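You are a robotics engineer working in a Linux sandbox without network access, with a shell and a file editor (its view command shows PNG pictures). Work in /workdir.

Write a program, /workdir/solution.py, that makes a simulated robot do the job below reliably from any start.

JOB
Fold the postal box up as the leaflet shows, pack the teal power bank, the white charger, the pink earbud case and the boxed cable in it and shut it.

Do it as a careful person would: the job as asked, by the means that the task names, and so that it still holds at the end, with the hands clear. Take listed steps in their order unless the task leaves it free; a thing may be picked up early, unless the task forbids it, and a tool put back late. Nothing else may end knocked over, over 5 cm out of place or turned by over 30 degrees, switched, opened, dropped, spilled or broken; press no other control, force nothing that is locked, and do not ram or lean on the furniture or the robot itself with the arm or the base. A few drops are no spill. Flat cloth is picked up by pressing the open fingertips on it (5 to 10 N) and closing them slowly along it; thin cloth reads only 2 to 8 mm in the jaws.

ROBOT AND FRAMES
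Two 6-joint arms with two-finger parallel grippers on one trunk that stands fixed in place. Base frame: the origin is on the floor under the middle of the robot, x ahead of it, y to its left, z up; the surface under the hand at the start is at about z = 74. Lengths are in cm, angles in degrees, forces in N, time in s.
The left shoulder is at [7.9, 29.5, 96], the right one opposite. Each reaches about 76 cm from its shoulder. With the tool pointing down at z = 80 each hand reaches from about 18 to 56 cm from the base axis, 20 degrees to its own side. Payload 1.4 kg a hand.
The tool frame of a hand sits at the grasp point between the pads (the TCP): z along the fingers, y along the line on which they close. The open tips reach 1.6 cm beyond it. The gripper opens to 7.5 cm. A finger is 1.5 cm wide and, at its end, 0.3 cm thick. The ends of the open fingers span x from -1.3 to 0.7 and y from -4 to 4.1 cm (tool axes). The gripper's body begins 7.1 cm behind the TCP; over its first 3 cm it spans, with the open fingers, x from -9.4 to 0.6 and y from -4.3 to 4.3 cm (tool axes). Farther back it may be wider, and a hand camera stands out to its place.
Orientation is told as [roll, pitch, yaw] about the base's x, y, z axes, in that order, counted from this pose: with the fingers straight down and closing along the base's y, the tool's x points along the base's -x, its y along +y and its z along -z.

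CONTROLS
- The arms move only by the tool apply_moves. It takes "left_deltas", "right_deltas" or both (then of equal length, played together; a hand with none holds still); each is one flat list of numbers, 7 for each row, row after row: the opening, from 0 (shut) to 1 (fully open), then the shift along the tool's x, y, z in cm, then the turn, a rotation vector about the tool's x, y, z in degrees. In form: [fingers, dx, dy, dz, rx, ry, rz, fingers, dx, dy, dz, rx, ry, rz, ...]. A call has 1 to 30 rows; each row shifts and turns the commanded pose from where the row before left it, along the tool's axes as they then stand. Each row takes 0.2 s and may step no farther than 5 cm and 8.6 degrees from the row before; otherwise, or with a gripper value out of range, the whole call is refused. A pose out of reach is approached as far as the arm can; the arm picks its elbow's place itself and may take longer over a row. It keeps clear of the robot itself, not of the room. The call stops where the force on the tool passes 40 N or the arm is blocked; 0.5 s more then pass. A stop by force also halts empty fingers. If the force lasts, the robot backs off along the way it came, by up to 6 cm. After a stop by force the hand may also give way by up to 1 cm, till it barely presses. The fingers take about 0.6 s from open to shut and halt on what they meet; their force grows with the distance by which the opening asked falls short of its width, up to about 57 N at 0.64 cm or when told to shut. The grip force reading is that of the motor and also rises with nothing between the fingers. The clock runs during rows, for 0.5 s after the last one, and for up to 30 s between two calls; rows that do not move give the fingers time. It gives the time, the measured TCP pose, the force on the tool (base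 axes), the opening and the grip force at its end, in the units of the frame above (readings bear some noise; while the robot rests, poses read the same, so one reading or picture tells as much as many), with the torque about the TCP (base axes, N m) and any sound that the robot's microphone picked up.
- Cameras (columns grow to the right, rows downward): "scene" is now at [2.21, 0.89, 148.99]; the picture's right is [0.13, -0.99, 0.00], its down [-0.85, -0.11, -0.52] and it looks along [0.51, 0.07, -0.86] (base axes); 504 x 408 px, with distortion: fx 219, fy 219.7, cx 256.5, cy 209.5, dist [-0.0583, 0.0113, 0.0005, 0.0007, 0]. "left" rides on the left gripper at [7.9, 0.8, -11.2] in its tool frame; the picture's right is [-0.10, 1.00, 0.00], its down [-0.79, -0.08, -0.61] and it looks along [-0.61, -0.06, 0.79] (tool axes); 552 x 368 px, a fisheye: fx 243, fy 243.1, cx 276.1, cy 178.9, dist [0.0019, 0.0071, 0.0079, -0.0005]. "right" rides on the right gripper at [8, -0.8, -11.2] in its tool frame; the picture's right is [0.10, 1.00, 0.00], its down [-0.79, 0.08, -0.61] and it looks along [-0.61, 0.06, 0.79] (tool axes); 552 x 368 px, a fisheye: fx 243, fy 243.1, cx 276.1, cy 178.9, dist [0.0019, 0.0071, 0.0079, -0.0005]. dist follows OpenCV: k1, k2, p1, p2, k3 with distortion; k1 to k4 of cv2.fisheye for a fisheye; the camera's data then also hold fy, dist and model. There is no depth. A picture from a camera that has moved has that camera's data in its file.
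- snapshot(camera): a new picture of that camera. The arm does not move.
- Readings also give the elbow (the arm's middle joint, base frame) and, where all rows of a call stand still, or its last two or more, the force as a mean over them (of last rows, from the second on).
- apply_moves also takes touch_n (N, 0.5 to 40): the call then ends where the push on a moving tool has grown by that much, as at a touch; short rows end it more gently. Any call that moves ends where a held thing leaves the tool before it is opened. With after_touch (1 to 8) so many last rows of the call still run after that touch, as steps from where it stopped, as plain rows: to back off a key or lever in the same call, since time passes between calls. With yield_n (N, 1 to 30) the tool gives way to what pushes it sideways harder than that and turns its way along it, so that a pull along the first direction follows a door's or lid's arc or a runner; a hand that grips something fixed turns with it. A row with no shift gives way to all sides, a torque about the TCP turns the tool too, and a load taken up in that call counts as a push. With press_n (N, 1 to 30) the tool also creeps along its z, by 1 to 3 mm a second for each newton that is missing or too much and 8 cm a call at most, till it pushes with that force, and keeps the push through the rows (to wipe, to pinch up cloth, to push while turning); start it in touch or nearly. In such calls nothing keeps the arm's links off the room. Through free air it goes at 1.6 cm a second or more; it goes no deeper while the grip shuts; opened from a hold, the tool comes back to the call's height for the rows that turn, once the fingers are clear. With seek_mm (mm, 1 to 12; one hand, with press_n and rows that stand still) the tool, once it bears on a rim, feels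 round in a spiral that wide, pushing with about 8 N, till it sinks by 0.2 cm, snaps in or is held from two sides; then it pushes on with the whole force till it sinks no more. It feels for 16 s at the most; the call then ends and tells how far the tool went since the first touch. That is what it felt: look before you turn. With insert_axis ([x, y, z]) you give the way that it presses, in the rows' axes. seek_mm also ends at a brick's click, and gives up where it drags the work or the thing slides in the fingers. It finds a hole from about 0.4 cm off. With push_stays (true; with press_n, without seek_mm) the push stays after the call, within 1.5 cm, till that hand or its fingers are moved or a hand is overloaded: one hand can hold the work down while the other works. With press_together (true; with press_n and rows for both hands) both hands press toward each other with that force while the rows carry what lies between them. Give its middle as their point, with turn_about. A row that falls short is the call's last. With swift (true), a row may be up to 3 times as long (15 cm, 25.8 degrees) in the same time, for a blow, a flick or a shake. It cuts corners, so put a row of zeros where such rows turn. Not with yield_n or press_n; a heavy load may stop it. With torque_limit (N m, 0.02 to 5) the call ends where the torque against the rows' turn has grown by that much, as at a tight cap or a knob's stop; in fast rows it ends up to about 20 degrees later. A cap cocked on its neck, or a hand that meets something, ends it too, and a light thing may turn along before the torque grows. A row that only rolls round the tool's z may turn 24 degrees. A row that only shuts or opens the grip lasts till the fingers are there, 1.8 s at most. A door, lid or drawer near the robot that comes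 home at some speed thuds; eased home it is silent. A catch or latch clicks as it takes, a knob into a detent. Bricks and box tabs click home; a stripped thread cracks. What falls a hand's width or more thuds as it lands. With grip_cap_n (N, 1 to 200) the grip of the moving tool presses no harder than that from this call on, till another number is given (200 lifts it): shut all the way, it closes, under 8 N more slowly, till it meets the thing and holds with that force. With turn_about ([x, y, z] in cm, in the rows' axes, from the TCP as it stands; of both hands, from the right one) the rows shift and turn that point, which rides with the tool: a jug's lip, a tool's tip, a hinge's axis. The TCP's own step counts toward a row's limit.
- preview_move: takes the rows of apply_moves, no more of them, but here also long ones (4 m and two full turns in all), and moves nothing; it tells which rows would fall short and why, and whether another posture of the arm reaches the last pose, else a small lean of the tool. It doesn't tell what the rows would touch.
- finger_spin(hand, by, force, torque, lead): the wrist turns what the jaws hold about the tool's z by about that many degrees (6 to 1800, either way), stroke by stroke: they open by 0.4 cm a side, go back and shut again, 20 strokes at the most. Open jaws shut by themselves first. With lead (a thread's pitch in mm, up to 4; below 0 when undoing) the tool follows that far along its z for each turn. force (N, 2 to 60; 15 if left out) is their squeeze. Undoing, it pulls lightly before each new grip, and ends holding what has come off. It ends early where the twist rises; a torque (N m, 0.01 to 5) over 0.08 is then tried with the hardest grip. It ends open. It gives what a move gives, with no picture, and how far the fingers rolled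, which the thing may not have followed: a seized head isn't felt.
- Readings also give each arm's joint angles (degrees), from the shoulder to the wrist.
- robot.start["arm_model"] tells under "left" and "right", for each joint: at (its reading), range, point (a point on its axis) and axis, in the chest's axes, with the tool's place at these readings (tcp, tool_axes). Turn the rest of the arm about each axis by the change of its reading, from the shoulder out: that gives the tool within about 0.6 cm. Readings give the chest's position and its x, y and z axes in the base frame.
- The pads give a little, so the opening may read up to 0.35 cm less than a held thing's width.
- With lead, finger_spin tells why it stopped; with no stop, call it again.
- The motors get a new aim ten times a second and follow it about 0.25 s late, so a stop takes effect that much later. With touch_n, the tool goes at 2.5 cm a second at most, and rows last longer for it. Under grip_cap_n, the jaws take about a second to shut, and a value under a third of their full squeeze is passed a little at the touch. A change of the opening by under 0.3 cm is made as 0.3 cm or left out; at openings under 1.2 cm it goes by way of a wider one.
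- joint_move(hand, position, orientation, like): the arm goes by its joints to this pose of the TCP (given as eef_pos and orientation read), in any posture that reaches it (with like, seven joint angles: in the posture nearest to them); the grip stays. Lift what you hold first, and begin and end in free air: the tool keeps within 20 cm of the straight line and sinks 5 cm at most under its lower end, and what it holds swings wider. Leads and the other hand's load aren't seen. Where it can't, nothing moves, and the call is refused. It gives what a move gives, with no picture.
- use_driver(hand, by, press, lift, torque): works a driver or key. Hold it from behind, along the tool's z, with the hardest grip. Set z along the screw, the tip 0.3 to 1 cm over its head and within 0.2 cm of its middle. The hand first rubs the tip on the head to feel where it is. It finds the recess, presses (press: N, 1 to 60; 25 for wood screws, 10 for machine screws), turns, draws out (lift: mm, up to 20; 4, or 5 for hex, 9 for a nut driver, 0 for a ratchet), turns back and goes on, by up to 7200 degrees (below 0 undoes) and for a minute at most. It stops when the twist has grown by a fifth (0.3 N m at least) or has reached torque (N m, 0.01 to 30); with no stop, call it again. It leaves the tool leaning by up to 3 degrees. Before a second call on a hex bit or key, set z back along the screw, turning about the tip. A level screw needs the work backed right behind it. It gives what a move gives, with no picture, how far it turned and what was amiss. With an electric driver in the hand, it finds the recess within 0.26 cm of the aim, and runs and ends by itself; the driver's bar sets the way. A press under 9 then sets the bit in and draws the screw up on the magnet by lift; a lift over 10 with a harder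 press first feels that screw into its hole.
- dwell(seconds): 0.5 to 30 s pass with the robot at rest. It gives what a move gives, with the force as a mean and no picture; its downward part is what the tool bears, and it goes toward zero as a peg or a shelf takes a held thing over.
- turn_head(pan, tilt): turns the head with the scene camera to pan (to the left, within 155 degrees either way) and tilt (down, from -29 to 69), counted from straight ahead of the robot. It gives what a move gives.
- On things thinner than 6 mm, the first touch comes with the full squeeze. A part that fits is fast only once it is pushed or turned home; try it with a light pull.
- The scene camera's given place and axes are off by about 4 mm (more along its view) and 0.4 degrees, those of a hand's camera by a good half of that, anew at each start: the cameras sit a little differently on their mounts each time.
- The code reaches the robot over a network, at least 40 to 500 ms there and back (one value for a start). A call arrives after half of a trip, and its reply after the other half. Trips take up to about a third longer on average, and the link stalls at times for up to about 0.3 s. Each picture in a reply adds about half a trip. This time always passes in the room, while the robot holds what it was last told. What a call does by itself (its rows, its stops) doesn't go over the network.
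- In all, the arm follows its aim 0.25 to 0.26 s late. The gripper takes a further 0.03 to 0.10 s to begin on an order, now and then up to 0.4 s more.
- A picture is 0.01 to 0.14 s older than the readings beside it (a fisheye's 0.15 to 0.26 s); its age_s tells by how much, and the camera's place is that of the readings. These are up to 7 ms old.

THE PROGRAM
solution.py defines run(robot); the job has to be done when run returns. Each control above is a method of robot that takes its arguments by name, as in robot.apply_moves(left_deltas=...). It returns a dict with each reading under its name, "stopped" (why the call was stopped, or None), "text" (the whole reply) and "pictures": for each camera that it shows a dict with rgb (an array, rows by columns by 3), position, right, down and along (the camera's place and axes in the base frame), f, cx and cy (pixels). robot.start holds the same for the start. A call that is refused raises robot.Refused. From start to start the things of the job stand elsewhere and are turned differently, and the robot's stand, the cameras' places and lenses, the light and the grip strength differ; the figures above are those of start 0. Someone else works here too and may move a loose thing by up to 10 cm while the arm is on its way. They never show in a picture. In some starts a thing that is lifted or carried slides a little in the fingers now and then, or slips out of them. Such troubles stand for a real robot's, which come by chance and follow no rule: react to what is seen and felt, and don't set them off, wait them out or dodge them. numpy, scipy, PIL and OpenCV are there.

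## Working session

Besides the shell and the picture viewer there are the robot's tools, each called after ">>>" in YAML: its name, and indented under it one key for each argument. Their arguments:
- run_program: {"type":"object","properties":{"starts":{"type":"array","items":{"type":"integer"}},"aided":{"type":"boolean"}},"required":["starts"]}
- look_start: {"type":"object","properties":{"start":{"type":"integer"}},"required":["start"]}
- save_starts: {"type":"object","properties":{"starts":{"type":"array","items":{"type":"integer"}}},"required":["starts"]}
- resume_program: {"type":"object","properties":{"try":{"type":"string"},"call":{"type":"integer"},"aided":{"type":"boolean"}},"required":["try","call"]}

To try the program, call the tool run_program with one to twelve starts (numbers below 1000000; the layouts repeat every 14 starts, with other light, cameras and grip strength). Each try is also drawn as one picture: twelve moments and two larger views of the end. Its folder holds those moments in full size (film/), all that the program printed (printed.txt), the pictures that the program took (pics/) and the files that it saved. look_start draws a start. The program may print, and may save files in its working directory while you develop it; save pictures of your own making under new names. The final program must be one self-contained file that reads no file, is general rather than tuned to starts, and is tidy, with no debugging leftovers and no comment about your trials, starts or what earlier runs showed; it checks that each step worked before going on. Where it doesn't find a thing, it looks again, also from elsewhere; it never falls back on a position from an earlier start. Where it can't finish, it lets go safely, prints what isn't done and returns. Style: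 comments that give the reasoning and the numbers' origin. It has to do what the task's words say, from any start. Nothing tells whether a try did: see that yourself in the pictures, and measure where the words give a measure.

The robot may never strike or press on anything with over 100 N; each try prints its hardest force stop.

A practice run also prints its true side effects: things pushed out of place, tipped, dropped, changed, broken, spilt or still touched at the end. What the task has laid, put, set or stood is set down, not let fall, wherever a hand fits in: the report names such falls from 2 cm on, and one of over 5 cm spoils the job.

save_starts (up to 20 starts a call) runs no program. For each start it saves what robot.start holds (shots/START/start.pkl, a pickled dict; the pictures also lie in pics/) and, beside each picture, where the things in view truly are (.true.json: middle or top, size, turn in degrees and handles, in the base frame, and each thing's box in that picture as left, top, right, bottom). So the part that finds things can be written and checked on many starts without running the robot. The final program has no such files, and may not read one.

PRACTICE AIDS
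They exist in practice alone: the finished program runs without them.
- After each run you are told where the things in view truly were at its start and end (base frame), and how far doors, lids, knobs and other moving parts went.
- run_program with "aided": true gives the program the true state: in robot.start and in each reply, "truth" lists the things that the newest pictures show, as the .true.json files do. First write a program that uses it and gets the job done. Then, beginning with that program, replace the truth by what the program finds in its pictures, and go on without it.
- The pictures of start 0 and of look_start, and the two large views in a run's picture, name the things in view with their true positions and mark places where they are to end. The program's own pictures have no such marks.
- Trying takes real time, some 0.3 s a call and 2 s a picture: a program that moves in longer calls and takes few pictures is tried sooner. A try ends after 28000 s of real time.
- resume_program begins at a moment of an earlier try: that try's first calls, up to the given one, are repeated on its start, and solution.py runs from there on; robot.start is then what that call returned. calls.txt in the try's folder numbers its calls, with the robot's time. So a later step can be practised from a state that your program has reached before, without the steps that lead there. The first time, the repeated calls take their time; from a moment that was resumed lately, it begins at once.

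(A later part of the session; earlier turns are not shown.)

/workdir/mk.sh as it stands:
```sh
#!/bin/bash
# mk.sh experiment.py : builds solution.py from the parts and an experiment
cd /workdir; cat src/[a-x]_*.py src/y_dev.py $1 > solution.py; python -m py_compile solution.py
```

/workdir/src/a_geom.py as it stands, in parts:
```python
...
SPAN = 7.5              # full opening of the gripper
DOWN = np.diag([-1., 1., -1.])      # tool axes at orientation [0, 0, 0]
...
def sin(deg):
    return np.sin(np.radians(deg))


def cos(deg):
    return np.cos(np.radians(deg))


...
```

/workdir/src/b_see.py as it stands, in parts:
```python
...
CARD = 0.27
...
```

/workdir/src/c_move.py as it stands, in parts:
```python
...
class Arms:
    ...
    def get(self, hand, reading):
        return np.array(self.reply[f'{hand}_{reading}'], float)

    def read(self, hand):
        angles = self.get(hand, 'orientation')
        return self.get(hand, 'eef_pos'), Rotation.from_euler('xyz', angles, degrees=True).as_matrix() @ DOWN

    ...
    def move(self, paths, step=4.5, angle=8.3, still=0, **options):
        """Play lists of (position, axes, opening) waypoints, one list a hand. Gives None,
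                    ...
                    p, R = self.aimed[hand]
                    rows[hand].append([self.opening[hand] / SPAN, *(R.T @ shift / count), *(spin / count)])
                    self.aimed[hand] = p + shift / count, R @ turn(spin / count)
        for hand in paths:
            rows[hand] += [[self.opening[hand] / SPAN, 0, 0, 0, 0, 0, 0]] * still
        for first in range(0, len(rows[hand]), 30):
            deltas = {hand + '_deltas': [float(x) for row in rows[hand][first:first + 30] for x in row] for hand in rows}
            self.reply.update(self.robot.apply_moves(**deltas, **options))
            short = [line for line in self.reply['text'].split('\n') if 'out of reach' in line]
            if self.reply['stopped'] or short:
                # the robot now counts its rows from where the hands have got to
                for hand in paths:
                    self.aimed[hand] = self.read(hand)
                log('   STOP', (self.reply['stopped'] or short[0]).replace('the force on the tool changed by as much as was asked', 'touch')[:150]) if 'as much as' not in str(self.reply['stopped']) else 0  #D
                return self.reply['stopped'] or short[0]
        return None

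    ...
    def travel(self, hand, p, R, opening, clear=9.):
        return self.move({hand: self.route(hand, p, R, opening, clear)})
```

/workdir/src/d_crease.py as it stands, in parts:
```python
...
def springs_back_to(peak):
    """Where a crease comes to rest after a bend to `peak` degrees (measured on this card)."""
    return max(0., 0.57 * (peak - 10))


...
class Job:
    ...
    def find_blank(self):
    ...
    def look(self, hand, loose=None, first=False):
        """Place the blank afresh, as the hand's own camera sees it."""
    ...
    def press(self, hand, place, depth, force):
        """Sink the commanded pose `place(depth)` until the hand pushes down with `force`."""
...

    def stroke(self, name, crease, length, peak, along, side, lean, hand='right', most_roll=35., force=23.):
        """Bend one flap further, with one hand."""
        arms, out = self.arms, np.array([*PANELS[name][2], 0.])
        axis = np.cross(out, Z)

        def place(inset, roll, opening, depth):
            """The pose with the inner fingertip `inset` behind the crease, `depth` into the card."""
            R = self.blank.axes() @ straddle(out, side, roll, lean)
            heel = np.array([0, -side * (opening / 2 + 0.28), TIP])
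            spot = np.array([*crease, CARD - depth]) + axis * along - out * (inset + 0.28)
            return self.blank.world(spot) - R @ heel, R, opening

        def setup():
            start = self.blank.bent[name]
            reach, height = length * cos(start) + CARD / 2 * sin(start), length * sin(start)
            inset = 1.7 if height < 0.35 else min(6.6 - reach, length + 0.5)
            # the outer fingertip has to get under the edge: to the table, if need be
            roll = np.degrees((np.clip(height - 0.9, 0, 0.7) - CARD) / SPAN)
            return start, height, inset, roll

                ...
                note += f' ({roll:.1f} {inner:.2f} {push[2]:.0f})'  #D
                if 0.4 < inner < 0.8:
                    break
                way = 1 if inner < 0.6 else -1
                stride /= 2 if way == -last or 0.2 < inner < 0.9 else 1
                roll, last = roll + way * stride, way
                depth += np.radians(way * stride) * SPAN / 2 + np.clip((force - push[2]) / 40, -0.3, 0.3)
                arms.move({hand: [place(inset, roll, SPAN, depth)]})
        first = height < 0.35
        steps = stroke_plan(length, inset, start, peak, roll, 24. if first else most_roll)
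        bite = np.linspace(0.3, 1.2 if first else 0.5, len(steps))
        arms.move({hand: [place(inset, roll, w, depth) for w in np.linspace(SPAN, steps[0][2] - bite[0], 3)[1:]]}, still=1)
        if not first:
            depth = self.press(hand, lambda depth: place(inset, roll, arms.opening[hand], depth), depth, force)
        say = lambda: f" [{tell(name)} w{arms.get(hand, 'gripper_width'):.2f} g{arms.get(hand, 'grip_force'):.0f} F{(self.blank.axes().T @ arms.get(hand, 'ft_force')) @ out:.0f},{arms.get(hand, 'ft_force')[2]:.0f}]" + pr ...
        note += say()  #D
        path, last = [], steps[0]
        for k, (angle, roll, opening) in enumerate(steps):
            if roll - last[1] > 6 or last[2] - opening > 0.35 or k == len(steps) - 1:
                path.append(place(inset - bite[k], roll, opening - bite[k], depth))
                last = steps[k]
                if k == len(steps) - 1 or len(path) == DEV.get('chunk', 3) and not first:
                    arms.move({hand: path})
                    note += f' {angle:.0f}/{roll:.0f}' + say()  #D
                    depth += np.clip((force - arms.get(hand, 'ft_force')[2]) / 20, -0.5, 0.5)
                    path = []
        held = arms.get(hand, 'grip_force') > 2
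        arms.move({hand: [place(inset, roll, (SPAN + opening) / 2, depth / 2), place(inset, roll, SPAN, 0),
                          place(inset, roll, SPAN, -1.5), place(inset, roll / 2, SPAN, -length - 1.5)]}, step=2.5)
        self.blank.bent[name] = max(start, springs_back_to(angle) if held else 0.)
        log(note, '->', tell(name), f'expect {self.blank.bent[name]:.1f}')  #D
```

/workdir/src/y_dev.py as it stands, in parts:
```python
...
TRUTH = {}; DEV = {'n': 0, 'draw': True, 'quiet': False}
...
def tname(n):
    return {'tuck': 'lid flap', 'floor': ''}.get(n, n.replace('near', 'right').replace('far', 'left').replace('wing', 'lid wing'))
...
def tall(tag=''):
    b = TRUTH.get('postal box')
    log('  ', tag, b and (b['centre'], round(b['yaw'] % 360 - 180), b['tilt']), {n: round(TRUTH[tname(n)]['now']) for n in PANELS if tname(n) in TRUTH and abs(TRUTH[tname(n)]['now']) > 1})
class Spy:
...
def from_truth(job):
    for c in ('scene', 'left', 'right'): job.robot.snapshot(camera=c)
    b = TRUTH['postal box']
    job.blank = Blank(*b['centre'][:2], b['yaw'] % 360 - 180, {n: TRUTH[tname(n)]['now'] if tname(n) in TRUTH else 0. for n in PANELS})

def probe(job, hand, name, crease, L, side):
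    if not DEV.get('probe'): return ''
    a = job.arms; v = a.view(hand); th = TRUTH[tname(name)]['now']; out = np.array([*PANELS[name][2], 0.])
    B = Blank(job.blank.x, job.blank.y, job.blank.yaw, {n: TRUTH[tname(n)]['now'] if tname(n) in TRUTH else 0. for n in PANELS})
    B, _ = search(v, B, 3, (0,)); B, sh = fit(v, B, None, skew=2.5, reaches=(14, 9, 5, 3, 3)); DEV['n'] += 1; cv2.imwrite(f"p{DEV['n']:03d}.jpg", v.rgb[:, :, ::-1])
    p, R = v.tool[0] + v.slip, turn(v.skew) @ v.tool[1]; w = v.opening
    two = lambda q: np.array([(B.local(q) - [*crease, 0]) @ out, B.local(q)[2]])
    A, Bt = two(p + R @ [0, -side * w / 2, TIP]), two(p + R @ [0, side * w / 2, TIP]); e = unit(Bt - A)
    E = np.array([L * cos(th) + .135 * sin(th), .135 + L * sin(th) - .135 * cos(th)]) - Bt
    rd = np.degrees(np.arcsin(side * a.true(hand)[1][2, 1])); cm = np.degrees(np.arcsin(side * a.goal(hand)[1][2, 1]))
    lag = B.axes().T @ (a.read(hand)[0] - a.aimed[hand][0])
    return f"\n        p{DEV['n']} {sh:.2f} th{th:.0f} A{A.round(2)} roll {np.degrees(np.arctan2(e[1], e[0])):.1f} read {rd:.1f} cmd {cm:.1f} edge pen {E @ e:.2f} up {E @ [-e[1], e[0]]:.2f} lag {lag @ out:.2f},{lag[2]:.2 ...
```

>>> resume_program:
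  try: "runs/032_start0"
  call: 131
  aided: true

```text
start 0: the program ran to its end; ended at 212 s after 67 calls; force stops 2, the hardest at 40 N; side effects: none; picture: runs/033_start0/film.png
truly, at the start (base frame, cm): postal box middle [42.1, -12.9, 74.1], turned 176.0 degrees; teal power bank middle [62.7, 11.8, 75.7], turned 148.0 degrees; postal box inside top [42.0, -13.1, 74.3], turned 176.0 degrees; white charger middle [55.9, 16.0, 75.7], turned 148.0 degrees; pink earbud case middle [49.6, 20.0, 75.7], turned 148.0 degrees; boxed cable middle [42.8, 24.2, 75.6], turned 148.0 degrees; postal box right side middle [30.5, -12.1, 74.1], turned to 0.0 degrees (shut 90.0, open 0.0); postal box right front ear middle [31.3, -0.9, 74.1], turned to -0.0 degrees (shut 90.0, open 0.0); postal box front wall middle [42.8, -1.8, 74.1], turned to -0.0 degrees (shut 90.0, open 0.0); postal box wall top middle [43.0, 0.9, 74.1], turned to -0.0 degrees (shut 90.0, open 0.0); postal box inner wall middle [43.2, 3.6, 74.1], turned to 0.0 degrees (shut 90.0, open 0.0); postal box right back ear middle [29.8, -23.1, 74.1], turned to 0.0 degrees (shut 90.0, open 0.0); postal box back wall middle [41.3, -23.9, 74.1], turned to -0.0 degrees (shut 90.0, open 0.0); work tray middle [52.9, 18.4, 74.3], turned 148.0 degrees; postal box left side middle [53.6, -13.7, 74.1], turned to 0.0 degrees (shut 90.0, open 0.0); postal box left front ear middle [54.4, -2.5, 74.1], turned to -0.0 degrees (shut 90.0, open 0.0)
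truly, at the end (base frame, cm): postal box middle [43.2, -12.3, 74.2], turned 178.0 degrees; teal power bank middle [62.7, 11.8, 75.7], turned 148.0 degrees; postal box inside top [43.2, -12.4, 74.3], turned 178.0 degrees; white charger middle [55.9, 16.0, 75.7], turned 148.0 degrees; pink earbud case middle [49.6, 20.0, 75.7], turned 148.0 degrees; boxed cable middle [42.8, 24.2, 75.6], turned 148.0 degrees; postal box left side middle [54.8, -12.8, 74.4], turned to 6.8 degrees (shut 90.0, open 0.0); postal box left back ear middle [54.3, -23.8, 74.5], turned to 1.0 degrees (shut 90.0, open 0.0); postal box left front ear middle [55.2, -1.5, 74.5], turned to 0.4 degrees (shut 90.0, open 0.0); postal box back wall middle [42.8, -23.3, 74.2], turned to -0.0 degrees (shut 90.0, open 0.0); postal box front wall middle [43.7, -1.2, 74.2], turned to 0.1 degrees (shut 90.0, open 0.0); postal box wall top middle [43.8, 1.5, 74.2], turned to -0.1 degrees (shut 90.0, open 0.0); postal box inner wall middle [44.0, 4.2, 74.2], turned to -0.1 degrees (shut 90.0, open 0.0); box leaflet middle [73.4, -21.8, 87.3], turned -76.0 degrees; postal box right side middle [31.8, -11.8, 74.8], turned to 16.2 degrees (shut 90.0, open 0.0); postal box left lid wing middle [52.9, -34.6, 74.2], turned to 0.3 degrees (shut 90.0, open 0.0)
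truly, parts that move: postal box right side turns from 90 (shut) to 0 (open) degrees: 0 at the start, 0 to 38 on the way, 16.2 at the end; postal box right front ear turns from 90 (shut) to 0 (open) degrees: -0 at the start, -0 to 0.2 on the way, -0 at the end; postal box front wall turns from 90 (shut) to 0 (open) degrees: -0 at the start, -0 to 0.8 on the way, 0.1 at the end; postal box wall top turns from 90 (shut) to 0 (open) degrees: -0 at the start, -0.1 to -0 on the way, -0.1 at the end; postal box inner wall turns from 90 (shut) to 0 (open) degrees: 0 at the start, -0.1 to 0 on the way, -0.1 at the end; postal box right back ear turns from 90 (shut) to 0 (open) degrees: 0 at the start, 0 to 0.3 on the way, 0.2 at the end; postal box back wall turns from 90 (shut) to 0 (open) degrees: -0 at the start, -0 to 0.2 on the way, -0 at the end; postal box left side turns from 90 (shut) to 0 (open) degrees: 0 at the start, -0.4 to 20.2 on the way, 6.8 at the end
  0.2] [ 2.8 -3.8 -3. ] [-0.1  0.2 -0.2] near side 12/14
[ WARN:0@194.466] global loadsave.cpp:1063 imwrite_ Unsupported depth image for selected encoder is fallbacked to CV_8U.
near side from 11.9 d1.8 z0.8 [15 w6.40 g5 F5,20]
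        p3 0.79 th15 A[-1.66  0.17] roll -1.6 read -0.9 cmd -1.3 edge pen -0.06 up 1.28 lag 0.28,0.93 box 42.22 22/6 [24 w6.35 g2 F3,20]
        p4 0.86 th24 A[-1.74  0.11] roll 5.0 read 5.7 cmd 5.9 edge pen 0.00 up 1.36 lag 0.01,0.99 box 42.13 32/13 [31 w6.32 g0 F1,23]
        p5 0.91 th31 A[-1.71  0.36] roll 13.4 read 13.8 cmd 13.1 edge pen -0.02 up 0.74 lag 0.19,1.30 box 41.95 42/20 [38 w5.81 g0 F-1,22]
        p6 0.91 th38 A[-1.32  0.47] roll 20.9 read 21.1 cmd 20.3 edge pen -0.02 up 0.51 lag 0.30,1.45 box 42.05 52/28 [16 w5.75 g0 F-4,22]
        p7 0.90 th16 A[-1.34  0.51] roll 28.8 read 29.0 cmd 27.6 edge pen -0.05 up -2.16 lag 0.36,1.71 box 42.00 60/34 [16 w5.29 g0 F-6,22]
        p8 0.89 th16 A[-1.37  0.55] roll 34.5 read 34.8 cmd 33.6 edge pen 0.17 up -2.77 lag 0.34,1.84 box 41.86 -> 16 expect 11.9
  v9 r 0.74 at 41.7,-13.0,-3 err[ 0.1  0.3 -0.8] [-0.3 -4.7 -3. ] [-0.1  0.2 -0. ] far side 5/6
   STOP stopped in row 1 (right hand): the force on the tool passed its limit at 40 N (the readings are from after the stop); the commanded pose is now the me
   STOP stopped in row 2 (right hand): the force on the tool passed its limit at 40 N (the readings are from after the stop); the commanded pose is now the me
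far side from 4.6 d1.8 z1.9 (-2.1 -0.08 22) (-0.9 0.92 22) (-1.5 0.11 20) (-1.2 0.02 22) (-0.9 0.15 22) (-0.6 1.00 23) (-0.7 1.01 22) [6 w6.43 g5 F1,22]
        p10 0.86 th6 A[-1.59  0.53] roll -1.0 read -1.2 cmd -0.9 edge pen -0.01 up 0.13 lag 0.08,1.64 box 41.54 14/6 [14 w6.40 g4 F-2,22]
        p11 0.78 th14 A[-1.43  0.15] roll 4.1 read 5.3 cmd 6.4 edge pen -0.17 up 0.53 lag -0.24,1.38 box 41.30 24/14 [20 w6.37 g1 F-3,24]
        p12 0.68 th20 A[-2.79 -0.68] roll 12.9 read 12.5 cmd 13.7 edge pen 1.36 up 0.65 lag -0.20,1.23 box 42.77 34/21 [7 w6.24 g0 F-1,1]
        p13 0.74 th7 A[-1.44  0.46] roll 12.8 read 13.3 cmd 13.3 edge pen -0.10 up -1.27 lag 0.00,-0.01 box 41.46 44/29 [7 w5.91 g0 F-3,4]
        p14 0.84 th7 A[-1.75  0.59] roll 24.7 read 24.6 cmd 24.7 edge pen 0.03 up -2.77 lag 0.02,0.00 box 42.02 52/35 [7 w5.48 g0 F-9,24]
        p15 0.59 th7 A[-0.92 -0.56] roll 44.0 read 38.3 cmd 34.6 edge pen -0.55 up -3.18 lag 1.64,1.59 box 43.28 -> 7 expect 4.6
    ([43.2, -12.3, 74.2], -2, 0) {'near side': 16, 'far side': 7}
```

```bash
cd /workdir; python - <<'E'
s=open('src/d_crease.py').read()
s=s.replace("most_roll=35., force=23.):","most_roll=35., force=23., cap=8):")
a=s.index("        bite = np.linspace"); b=s.index("        say = lambda")
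s=s[:a]+'''        arms.move({hand: [place(inset, roll, w, depth) for w in np.linspace(SPAN, steps[0][2] - 0.1, 3)[1:]]}, still=1)
        if not first:
            depth = self.press(hand, lambda depth: place(inset, roll, arms.opening[hand], depth), depth, force)
        arms.move({hand: [(*place(inset, roll, steps[0][2], depth)[:2], 0.)]}, still=2, grip_cap_n=cap)
'''+s[b:]
s=s.replace("path.append(place(inset - bite[k], roll, opening - bite[k], depth))","path.append((*place(inset, roll, opening, depth)[:2], None))")
s=s.replace("arms.move({hand: path})","arms.move({hand: path}, angle=DEV.get('rate', 4))")
s=s.replace("-length - 1.5)]}, step=2.5)","-length - 1.5)]}, step=2.5, grip_cap_n=200)")
open('src/d_crease.py','w').write(s)
s=open('src/y_dev.py').read()
s=s.replace('''; cv2.imwrite(f"p{DEV['n']:03d}.jpg", v.rgb[:, :, ::-1])''','')
open('src/y_dev.py','w').write(s)
E
cat > tmp/e.py <<'E'
def run(robot):
    job = Job(Spy(robot)); job.arms.travel('right', np.array([36,-14,92.]), DOWN, 7.5); from_truth(job); job.look('right', first=True)
    DEV.update(probe=True, chunk=1)
    job.stroke('near side', (-9.15, 0), 4.85, 135, 0, 1, 0, force=19, cap=6)
    job.stroke('far side', (9.15, 0), 4.85, 135, 0, 1, 0, force=19, cap=8)
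    tall()
E
./mk.sh tmp/e.py
```

```text
(no output)
```

>>> resume_program:
  try: "runs/032_start0"
  call: 131
  aided: true

```text
start 0: the program ran to its end; ended at 213 s after 53 calls; force stops 0; side effects: none; picture: runs/034_start0/film.png
truly, at the start (base frame, cm): postal box middle [42.1, -12.9, 74.1], turned 176.0 degrees; teal power bank middle [62.7, 11.8, 75.7], turned 148.0 degrees; postal box inside top [42.0, -13.1, 74.3], turned 176.0 degrees; white charger middle [55.9, 16.0, 75.7], turned 148.0 degrees; pink earbud case middle [49.6, 20.0, 75.7], turned 148.0 degrees; boxed cable middle [42.8, 24.2, 75.6], turned 148.0 degrees; postal box right side middle [30.5, -12.1, 74.1], turned to 0.0 degrees (shut 90.0, open 0.0); postal box right front ear middle [31.3, -0.9, 74.1], turned to -0.0 degrees (shut 90.0, open 0.0); postal box front wall middle [42.8, -1.8, 74.1], turned to -0.0 degrees (shut 90.0, open 0.0); postal box wall top middle [43.0, 0.9, 74.1], turned to -0.0 degrees (shut 90.0, open 0.0); postal box inner wall middle [43.2, 3.6, 74.1], turned to 0.0 degrees (shut 90.0, open 0.0); postal box right back ear middle [29.8, -23.1, 74.1], turned to 0.0 degrees (shut 90.0, open 0.0); postal box back wall middle [41.3, -23.9, 74.1], turned to -0.0 degrees (shut 90.0, open 0.0); work tray middle [52.9, 18.4, 74.3], turned 148.0 degrees; postal box left side middle [53.6, -13.7, 74.1], turned to 0.0 degrees (shut 90.0, open 0.0); postal box left front ear middle [54.4, -2.5, 74.1], turned to -0.0 degrees (shut 90.0, open 0.0)
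truly, at the end (base frame, cm): postal box middle [42.7, -13.3, 74.1], turned 177.0 degrees; teal power bank middle [62.7, 11.8, 75.7], turned 148.0 degrees; postal box inside top [42.7, -13.4, 74.3], turned 177.0 degrees; white charger middle [55.9, 16.0, 75.7], turned 148.0 degrees; pink earbud case middle [49.6, 20.0, 75.7], turned 148.0 degrees; boxed cable middle [42.8, 24.2, 75.6], turned 148.0 degrees; postal box left side middle [54.3, -13.9, 74.4], turned to 5.8 degrees (shut 90.0, open 0.0); postal box left back ear middle [53.7, -24.9, 74.4], turned to 1.0 degrees (shut 90.0, open 0.0); postal box left front ear middle [54.9, -2.6, 74.4], turned to 0.3 degrees (shut 90.0, open 0.0); postal box front wall middle [43.3, -2.2, 74.2], turned to 0.2 degrees (shut 90.0, open 0.0); postal box back wall middle [42.2, -24.3, 74.2], turned to 0.2 degrees (shut 90.0, open 0.0); postal box wall top middle [43.5, 0.5, 74.2], turned to -0.1 degrees (shut 90.0, open 0.0); box leaflet middle [73.4, -21.8, 87.3], turned -76.0 degrees; postal box inner wall middle [43.6, 3.2, 74.2], turned to -0.1 degrees (shut 90.0, open 0.0); postal box right side middle [31.3, -12.6, 74.7], turned to 13.0 degrees (shut 90.0, open 0.0); postal box left lid wing middle [52.1, -35.7, 74.2], turned to 0.3 degrees (shut 90.0, open 0.0)
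truly, parts that move: postal box right side turns from 90 (shut) to 0 (open) degrees: 0 at the start, 0 to 39.1 on the way, 13 at the end; postal box right front ear turns from 90 (shut) to 0 (open) degrees: -0 at the start, -0 to -0 on the way, -0 at the end; postal box front wall turns from 90 (shut) to 0 (open) degrees: -0 at the start, -0 to 0.7 on the way, 0.2 at the end; postal box wall top turns from 90 (shut) to 0 (open) degrees: -0 at the start, -0.1 to -0 on the way, -0.1 at the end; postal box inner wall turns from 90 (shut) to 0 (open) degrees: 0 at the start, -0.1 to 0 on the way, -0.1 at the end; postal box right back ear turns from 90 (shut) to 0 (open) degrees: 0 at the start, 0 to 0.2 on the way, 0.2 at the end; postal box back wall turns from 90 (shut) to 0 (open) degrees: -0 at the start, -0 to 0.2 on the way, 0.2 at the end; postal box left side turns from 90 (shut) to 0 (open) degrees: 0 at the start, 0 to 6.9 on the way, 5.8 at the end
  v1 r 0.93 at 42.0,-13.8,-3 err[ 0.3 -0.7  0.1] [ 1.6 -4.5 -3. ] [-0.1  0.2  0. ]
  v2 r 0.85 at 42.3,-13.5,-3 err[ 0.6 -0.4  0.3] [ 2.7 -3.8 -3. ] [-0.1  0.2 -0.2] near side 13/14
near side from 12.8 d1.8 z0.7 [15 w6.08 g5 F4,19]
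        p3 0.78 th15 A[-1.33  0.16] roll -0.8 read -0.2 cmd -0.7 edge pen -0.04 up 1.18 lag 0.20,0.87 box 42.33 23/6 [25 w5.78 g9 F2,19]
        p4 0.84 th25 A[-1.14  0.18] roll 6.7 read 7.2 cmd 6.4 edge pen 0.01 up 1.18 lag 0.29,0.93 box 42.31 33/13 [32 w5.37 g5 F-0,18]
        p5 0.91 th32 A[-0.71  0.36] roll 14.3 read 14.4 cmd 13.5 edge pen -0.08 up 0.98 lag 0.40,1.08 box 42.50 42/21 [26 w4.35 g10 F1,15]
        p6 0.82 th26 A[0.32 0.58] roll 23.2 read 22.9 cmd 20.7 edge pen 0.03 up -0.17 lag 0.65,1.29 box 42.84 52/28 [33 w4.35 g10 F-1,14]
        p7 0.59 th33 A[0.08 0.84] roll 29.9 read 30.0 cmd 27.9 edge pen 0.08 up -0.45 lag 0.76,1.53 box 42.67 60/34 [39 w4.35 g10 F-4,17]
        p8 0.46 th39 A[-0.31  0.98] roll 38.4 read 36.2 cmd 33.8 edge pen 0.22 up -0.93 lag 0.80,1.85 box 42.43 -> 13 expect 28.6
  v9 r 0.70 at 42.5,-13.0,-4 err[-0.   0.5 -0.7] [ 2.1 -3.  -2.7] [-0.1  0.2  0.3] far side 1/6
far side from 1.2 d1.7 z1.5 (-2.1 0.97 19) (-3.3 0.20 18) (-2.7 0.97 21) (-3.0 0.46 18) [7 w6.56 g7 F0,20]
        p10 0.81 th7 A[-1.73  0.47] roll -1.1 read -3.0 cmd -3.0 edge pen 0.00 up 0.25 lag 0.06,1.44 box 42.58 37/24 [6 w4.81 g0 F-1,5]
        p11 0.85 th6 A[-0.74  0.96] roll 25.6 read 23.6 cmd 23.9 edge pen 1.83 up -2.83 lag -0.03,0.30 box 42.99 -> 6 expect 1.2
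    ([42.7, -13.3, 74.1], -3, 0) {'near side': 13, 'far side': 6}
```

```bash
cd /workdir; python - <<'E'
s=open('src/c_move.py').read()
s=s.replace("            short = [line","            record(self, paths)  #D\n            short = [line")
open('src/c_move.py','w').write(s)
s=open('src/d_crease.py').read()
a=s.index("        first = height < 0.35"); b=s.index("        say = lambda")
s=s[:a]+'''        first = height < 0.35
        touch = length * cos(start) + CARD / 2 * sin(start) + inset
        arms.move({hand: [place(inset, roll, w, depth) for w in np.linspace(SPAN, touch + 0.1, 3)[1:]]}, still=1)
        depth = self.press(hand, lambda depth: place(inset, roll, arms.opening[hand], depth), depth, force)
'''+s[b:]
a=s.index("        path, last = [], steps[0]"); b=s.index("        held = arms")
s=s[:a]+'''        opening, path = arms.opening[hand], []
        rows = 3 if first else 4
        for k in range(rows + 1):
            opening -= 0.32
            path.append(place(inset - 0.2 * k - 0.2, roll + 8.3 * k, opening, depth + 0.12 * k))
        roll += 8.3 * rows
        arms.move({hand: path}, angle=8.5)
        note += say()  #D
        angle = 0
'''+s[b:]
s=s.replace(", grip_cap_n=200)",")").replace("else min(6.6 - reach","else min(6.8 - reach").replace("inset = 1.7 if","inset = 1.9 if")
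s=s.replace("self.blank.bent[name] = max(start, springs_back_to(angle) if held else 0.)","self.blank.bent[name] = TRUTH[tname(name)]['now'] if self.robot.snapshot(camera=hand) else 0")
open('src/d_crease.py','w').write(s)
E
cat >> src/y_dev.py <<'E'
REC = []
def record(a, hands):
    for h in hands:
        if not a.reply['stopped']: REC.append((h, a.aimed[h], a.read(h), a.get(h, 'joint angles'), a.get(h, 'ft_force'), a.get(h, 'ft_torque')))
def dump():
    import pickle; pickle.dump(REC, open('rec.pkl', 'wb'))
E
cat > tmp/e.py <<'E'
def run(robot):
    job = Job(Spy(robot)); job.find_blank(); job.look('right', first=True); DEV.update(probe=True, quiet=True)
    for name, crease, L, side in (('near side', (-9.15, 0), 4.85, 1), ('far side', (9.15, 0), 4.85, 1), ('tuck', (0, -29.8), 4.1, -1), ('near wing', (-8.74, -23), 3.96, 1)):
        for k in range(2):
            job.stroke(name, crease, L, 135, 0, side, 0, force=20)
    tall(); dump()
E
./mk.sh tmp/e.py
```

```text
(no output)
```

>>> run_program:
  starts: [0]
  aided: true

```text
start 0: the program ran to its end; ended at 138 s after 132 calls; force stops 2, the hardest at 40 N; side effects: none; picture: runs/035_start0/film.png
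truly, at the start (base frame, cm): postal box middle [42.1, -12.9, 74.1], turned 176.0 degrees; teal power bank middle [62.7, 11.8, 75.7], turned 148.0 degrees; postal box inside top [42.0, -13.1, 74.3], turned 176.0 degrees; white charger middle [55.9, 16.0, 75.7], turned 148.0 degrees; pink earbud case middle [49.6, 20.0, 75.7], turned 148.0 degrees; boxed cable middle [42.8, 24.2, 75.6], turned 148.0 degrees; postal box right side middle [30.5, -12.1, 74.1], turned to 0.0 degrees (shut 90.0, open 0.0); postal box right front ear middle [31.3, -0.9, 74.1], turned to -0.0 degrees (shut 90.0, open 0.0); postal box front wall middle [42.8, -1.8, 74.1], turned to -0.0 degrees (shut 90.0, open 0.0); postal box wall top middle [43.0, 0.9, 74.1], turned to -0.0 degrees (shut 90.0, open 0.0); postal box inner wall middle [43.2, 3.6, 74.1], turned to 0.0 degrees (shut 90.0, open 0.0); postal box right back ear middle [29.8, -23.1, 74.1], turned to 0.0 degrees (shut 90.0, open 0.0); postal box back wall middle [41.3, -23.9, 74.1], turned to -0.0 degrees (shut 90.0, open 0.0); work tray middle [52.9, 18.4, 74.3], turned 148.0 degrees; postal box left side middle [53.6, -13.7, 74.1], turned to 0.0 degrees (shut 90.0, open 0.0); postal box left front ear middle [54.4, -2.5, 74.1], turned to -0.0 degrees (shut 90.0, open 0.0)
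truly, at the end (base frame, cm): postal box middle [41.9, -13.1, 74.2], turned 176.0 degrees; teal power bank middle [62.7, 11.8, 75.7], turned 148.0 degrees; postal box inside top [41.9, -13.2, 74.3], turned 176.0 degrees; white charger middle [55.9, 16.0, 75.7], turned 148.0 degrees; pink earbud case middle [49.6, 20.0, 75.7], turned 148.0 degrees; boxed cable middle [42.8, 24.2, 75.6], turned 148.0 degrees; postal box right lid wing middle [29.9, -34.3, 74.6], turned to 12.6 degrees (shut 90.0, open 0.0); postal box lid middle [40.5, -34.6, 74.1], turned to 0.1 degrees (shut 90.0, open 0.0); postal box right back ear middle [29.8, -23.3, 75.0], turned to 0.0 degrees (shut 90.0, open 0.0); postal box lid flap middle [39.8, -44.7, 74.2], turned to 0.6 degrees (shut 90.0, open 0.0); postal box back wall middle [41.2, -24.1, 74.2], turned to -0.1 degrees (shut 90.0, open 0.0); postal box left lid wing middle [51.0, -35.7, 74.2], turned to 0.5 degrees (shut 90.0, open 0.0); postal box right side middle [30.5, -12.3, 75.0], turned to 20.7 degrees (shut 90.0, open 0.0); postal box left back ear middle [52.7, -24.8, 74.2], turned to 0.3 degrees (shut 90.0, open 0.0); work tray middle [52.9, 18.4, 74.3], turned 148.0 degrees; postal box inner wall middle [43.0, 3.4, 74.2], turned to -0.1 degrees (shut 90.0, open 0.0)
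truly, parts that move: postal box right side turns from 90 (shut) to 0 (open) degrees: 0 at the start, 0 to 47.2 on the way, 20.7 at the end; postal box right front ear turns from 90 (shut) to 0 (open) degrees: -0 at the start, -0.1 to -0 on the way, -0.1 at the end; postal box front wall turns from 90 (shut) to 0 (open) degrees: -0 at the start, -0 to 0.9 on the way, 0.4 at the end; postal box wall top turns from 90 (shut) to 0 (open) degrees: -0 at the start, -0.1 to -0 on the way, -0.1 at the end; postal box inner wall turns from 90 (shut) to 0 (open) degrees: 0 at the start, -0.1 to 0 on the way, -0.1 at the end; postal box right back ear turns from 90 (shut) to 0 (open) degrees: 0 at the start, 0 to 0.1 on the way, 0 at the end; postal box back wall turns from 90 (shut) to 0 (open) degrees: -0 at the start, -0.4 to 0.1 on the way, -0.1 at the end; postal box left side turns from 90 (shut) to 0 (open) degrees: 0 at the start, 0 to 1.1 on the way, 1.1 at the end
 0.20,1.82 box 42.29 -> 21 expect 20.8
   STOP stopped in row 4 (right hand): the force on the tool passed its limit at 40 N (the readings are from after the stop); the commanded pose is now the me
far side from -5.9 d1.9 z1.8 (-2.1 0.44 19) [0 w6.75 g0 F2,19]
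        p10 0.86 th0 A[-1.64  0.48] roll -1.3 read -1.9 cmd -2.1 edge pen -0.25 up -0.31 lag 0.15,1.47 box 42.20 [0 w5.86 g0 F-2,1]
        p11 0.88 th0 A[-0.56  0.88] roll 3.7 read 3.2 cmd 3.1 edge pen -0.51 up -1.22 lag 0.02,0.01 box 42.15 -> 0 expect 0.2
   STOP stopped in row 1 (right hand): the force on the tool passed its limit at 40 N (the readings are from after the stop); the commanded pose is now the me
far side from -5.8 d1.9 z1.4 (-2.1 0.05 18) (-0.9 0.95 20) (-1.5 0.49 20) [0 w6.78 g0 F3,20]
        p13 0.88 th0 A[-1.81  0.5 ] roll -1.4 read -2.1 cmd -1.5 edge pen -0.11 up -0.32 lag -0.02,1.25 box 41.97 [0 w6.48 g0 F-1,1]
        p14 0.88 th0 A[-1.55  0.62] roll -1.0 read -1.7 cmd -2.0 edge pen -0.37 up -0.47 lag 0.06,0.00 box 41.76 -> 1 expect 1.1
tuck from -1.3 d1.9 z0.9 (-2.1 0.59 20) [0 w6.08 g0 F5,22]
        p16 0.86 th0 A[-1.91  0.38] roll -1.5 read -1.7 cmd -2.1 edge pen -0.06 up -0.20 lag 0.22,0.96 box 41.26 [1 w4.75 g0 F-5,24]
        p17 0.89 th1 A[-1.27  0.44] roll 25.7 read 25.0 cmd 22.8 edge pen -0.07 up -2.68 lag 0.38,1.28 box 41.46 -> 1 expect 0.7
tuck from -1.5 d1.9 z1.1 (-2.1 0.81 22) (-2.7 0.41 20) [1 w6.02 g0 F6,21]
        p19 0.87 th1 A[-1.83  0.36] roll -1.8 read -2.1 cmd -2.7 edge pen -0.09 up -0.12 lag 0.26,1.00 box 41.14 [1 w4.70 g0 F-3,22]
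        p20 0.89 th1 A[-0.8   0.42] roll 25.6 read 24.9 cmd 22.2 edge pen -0.44 up -2.46 lag 0.51,1.30 box 41.39 -> 1 expect 0.6
near wing from 0.5 d1.9 z0.4 (-2.1 1.08 22) (-3.3 0.01 21) (-2.7 0.17 20) (-2.1 1.10 16) (-2.4 0.81 23) (-2.5 0.77 23) [0 w5.91 g0 F6,23]
        p22 0.89 th0 A[-1.92  0.26] roll -1.5 read -1.5 cmd -2.5 edge pen -0.02 up -0.09 lag 0.39,0.25 box 41.24 [1 w4.64 g0 F-6,27]
        p23 0.91 th1 A[-1.27  0.4 ] roll 22.8 read 23.6 cmd 22.4 edge pen 0.06 up -2.32 lag 0.29,1.18 box 41.12 -> 1 expect 1.3
near wing from 2.2 d1.9 z0.3 (-2.1 0.57 21) [1 w5.94 g0 F3,18]
        p25 0.89 th1 A[-1.93  0.28] roll -1.2 read -1.2 cmd -2.1 edge pen -0.05 up -0.07 lag 0.32,0.22 box 41.13 [33 w4.78 g5 F-5,27]
        p26 0.88 th34 A[-1.11  0.48] roll 23.6 read 24.3 cmd 22.8 edge pen 0.03 up -0.21 lag 0.38,1.15 box 41.19 -> 13 expect 12.6
    ([41.9, -13.1, 74.2], -4, 0) {'near side': 21, 'near wing': 13, 'far side': 1}
```

```bash
cd /workdir; ls; ls src dev tmp | head -80; wc -l src/*; cat mk.sh
```

```text
__pycache__
dev
mk.sh
pics
runs
shots
solution.py
src
start0
tmp
dev:
cam.py
crop.py
dims.py
kin.py
lay.py
lib0.py
lib1.py
lib2.py
reach1.py
refit.py
sheet.py
tsee.py

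src:
a_geom.py
b_see.py
c_move.py
d_crease.py
y_dev.py

tmp:
a.py
all0.png
all1.png
e.py
l1.png
l2.png
o.png
s0_left.png
s0_right.png
s0_scene.png
   65 src/a_geom.py
  288 src/b_see.py
  114 src/c_move.py
  143 src/d_crease.py
   66 src/y_dev.py
  676 total
#!/bin/bash
# mk.sh experiment.py : builds solution.py from the parts and an experiment
cd /workdir; cat src/[a-x]_*.py src/y_dev.py $1 > solution.py; python -m py_compile solution.py
```

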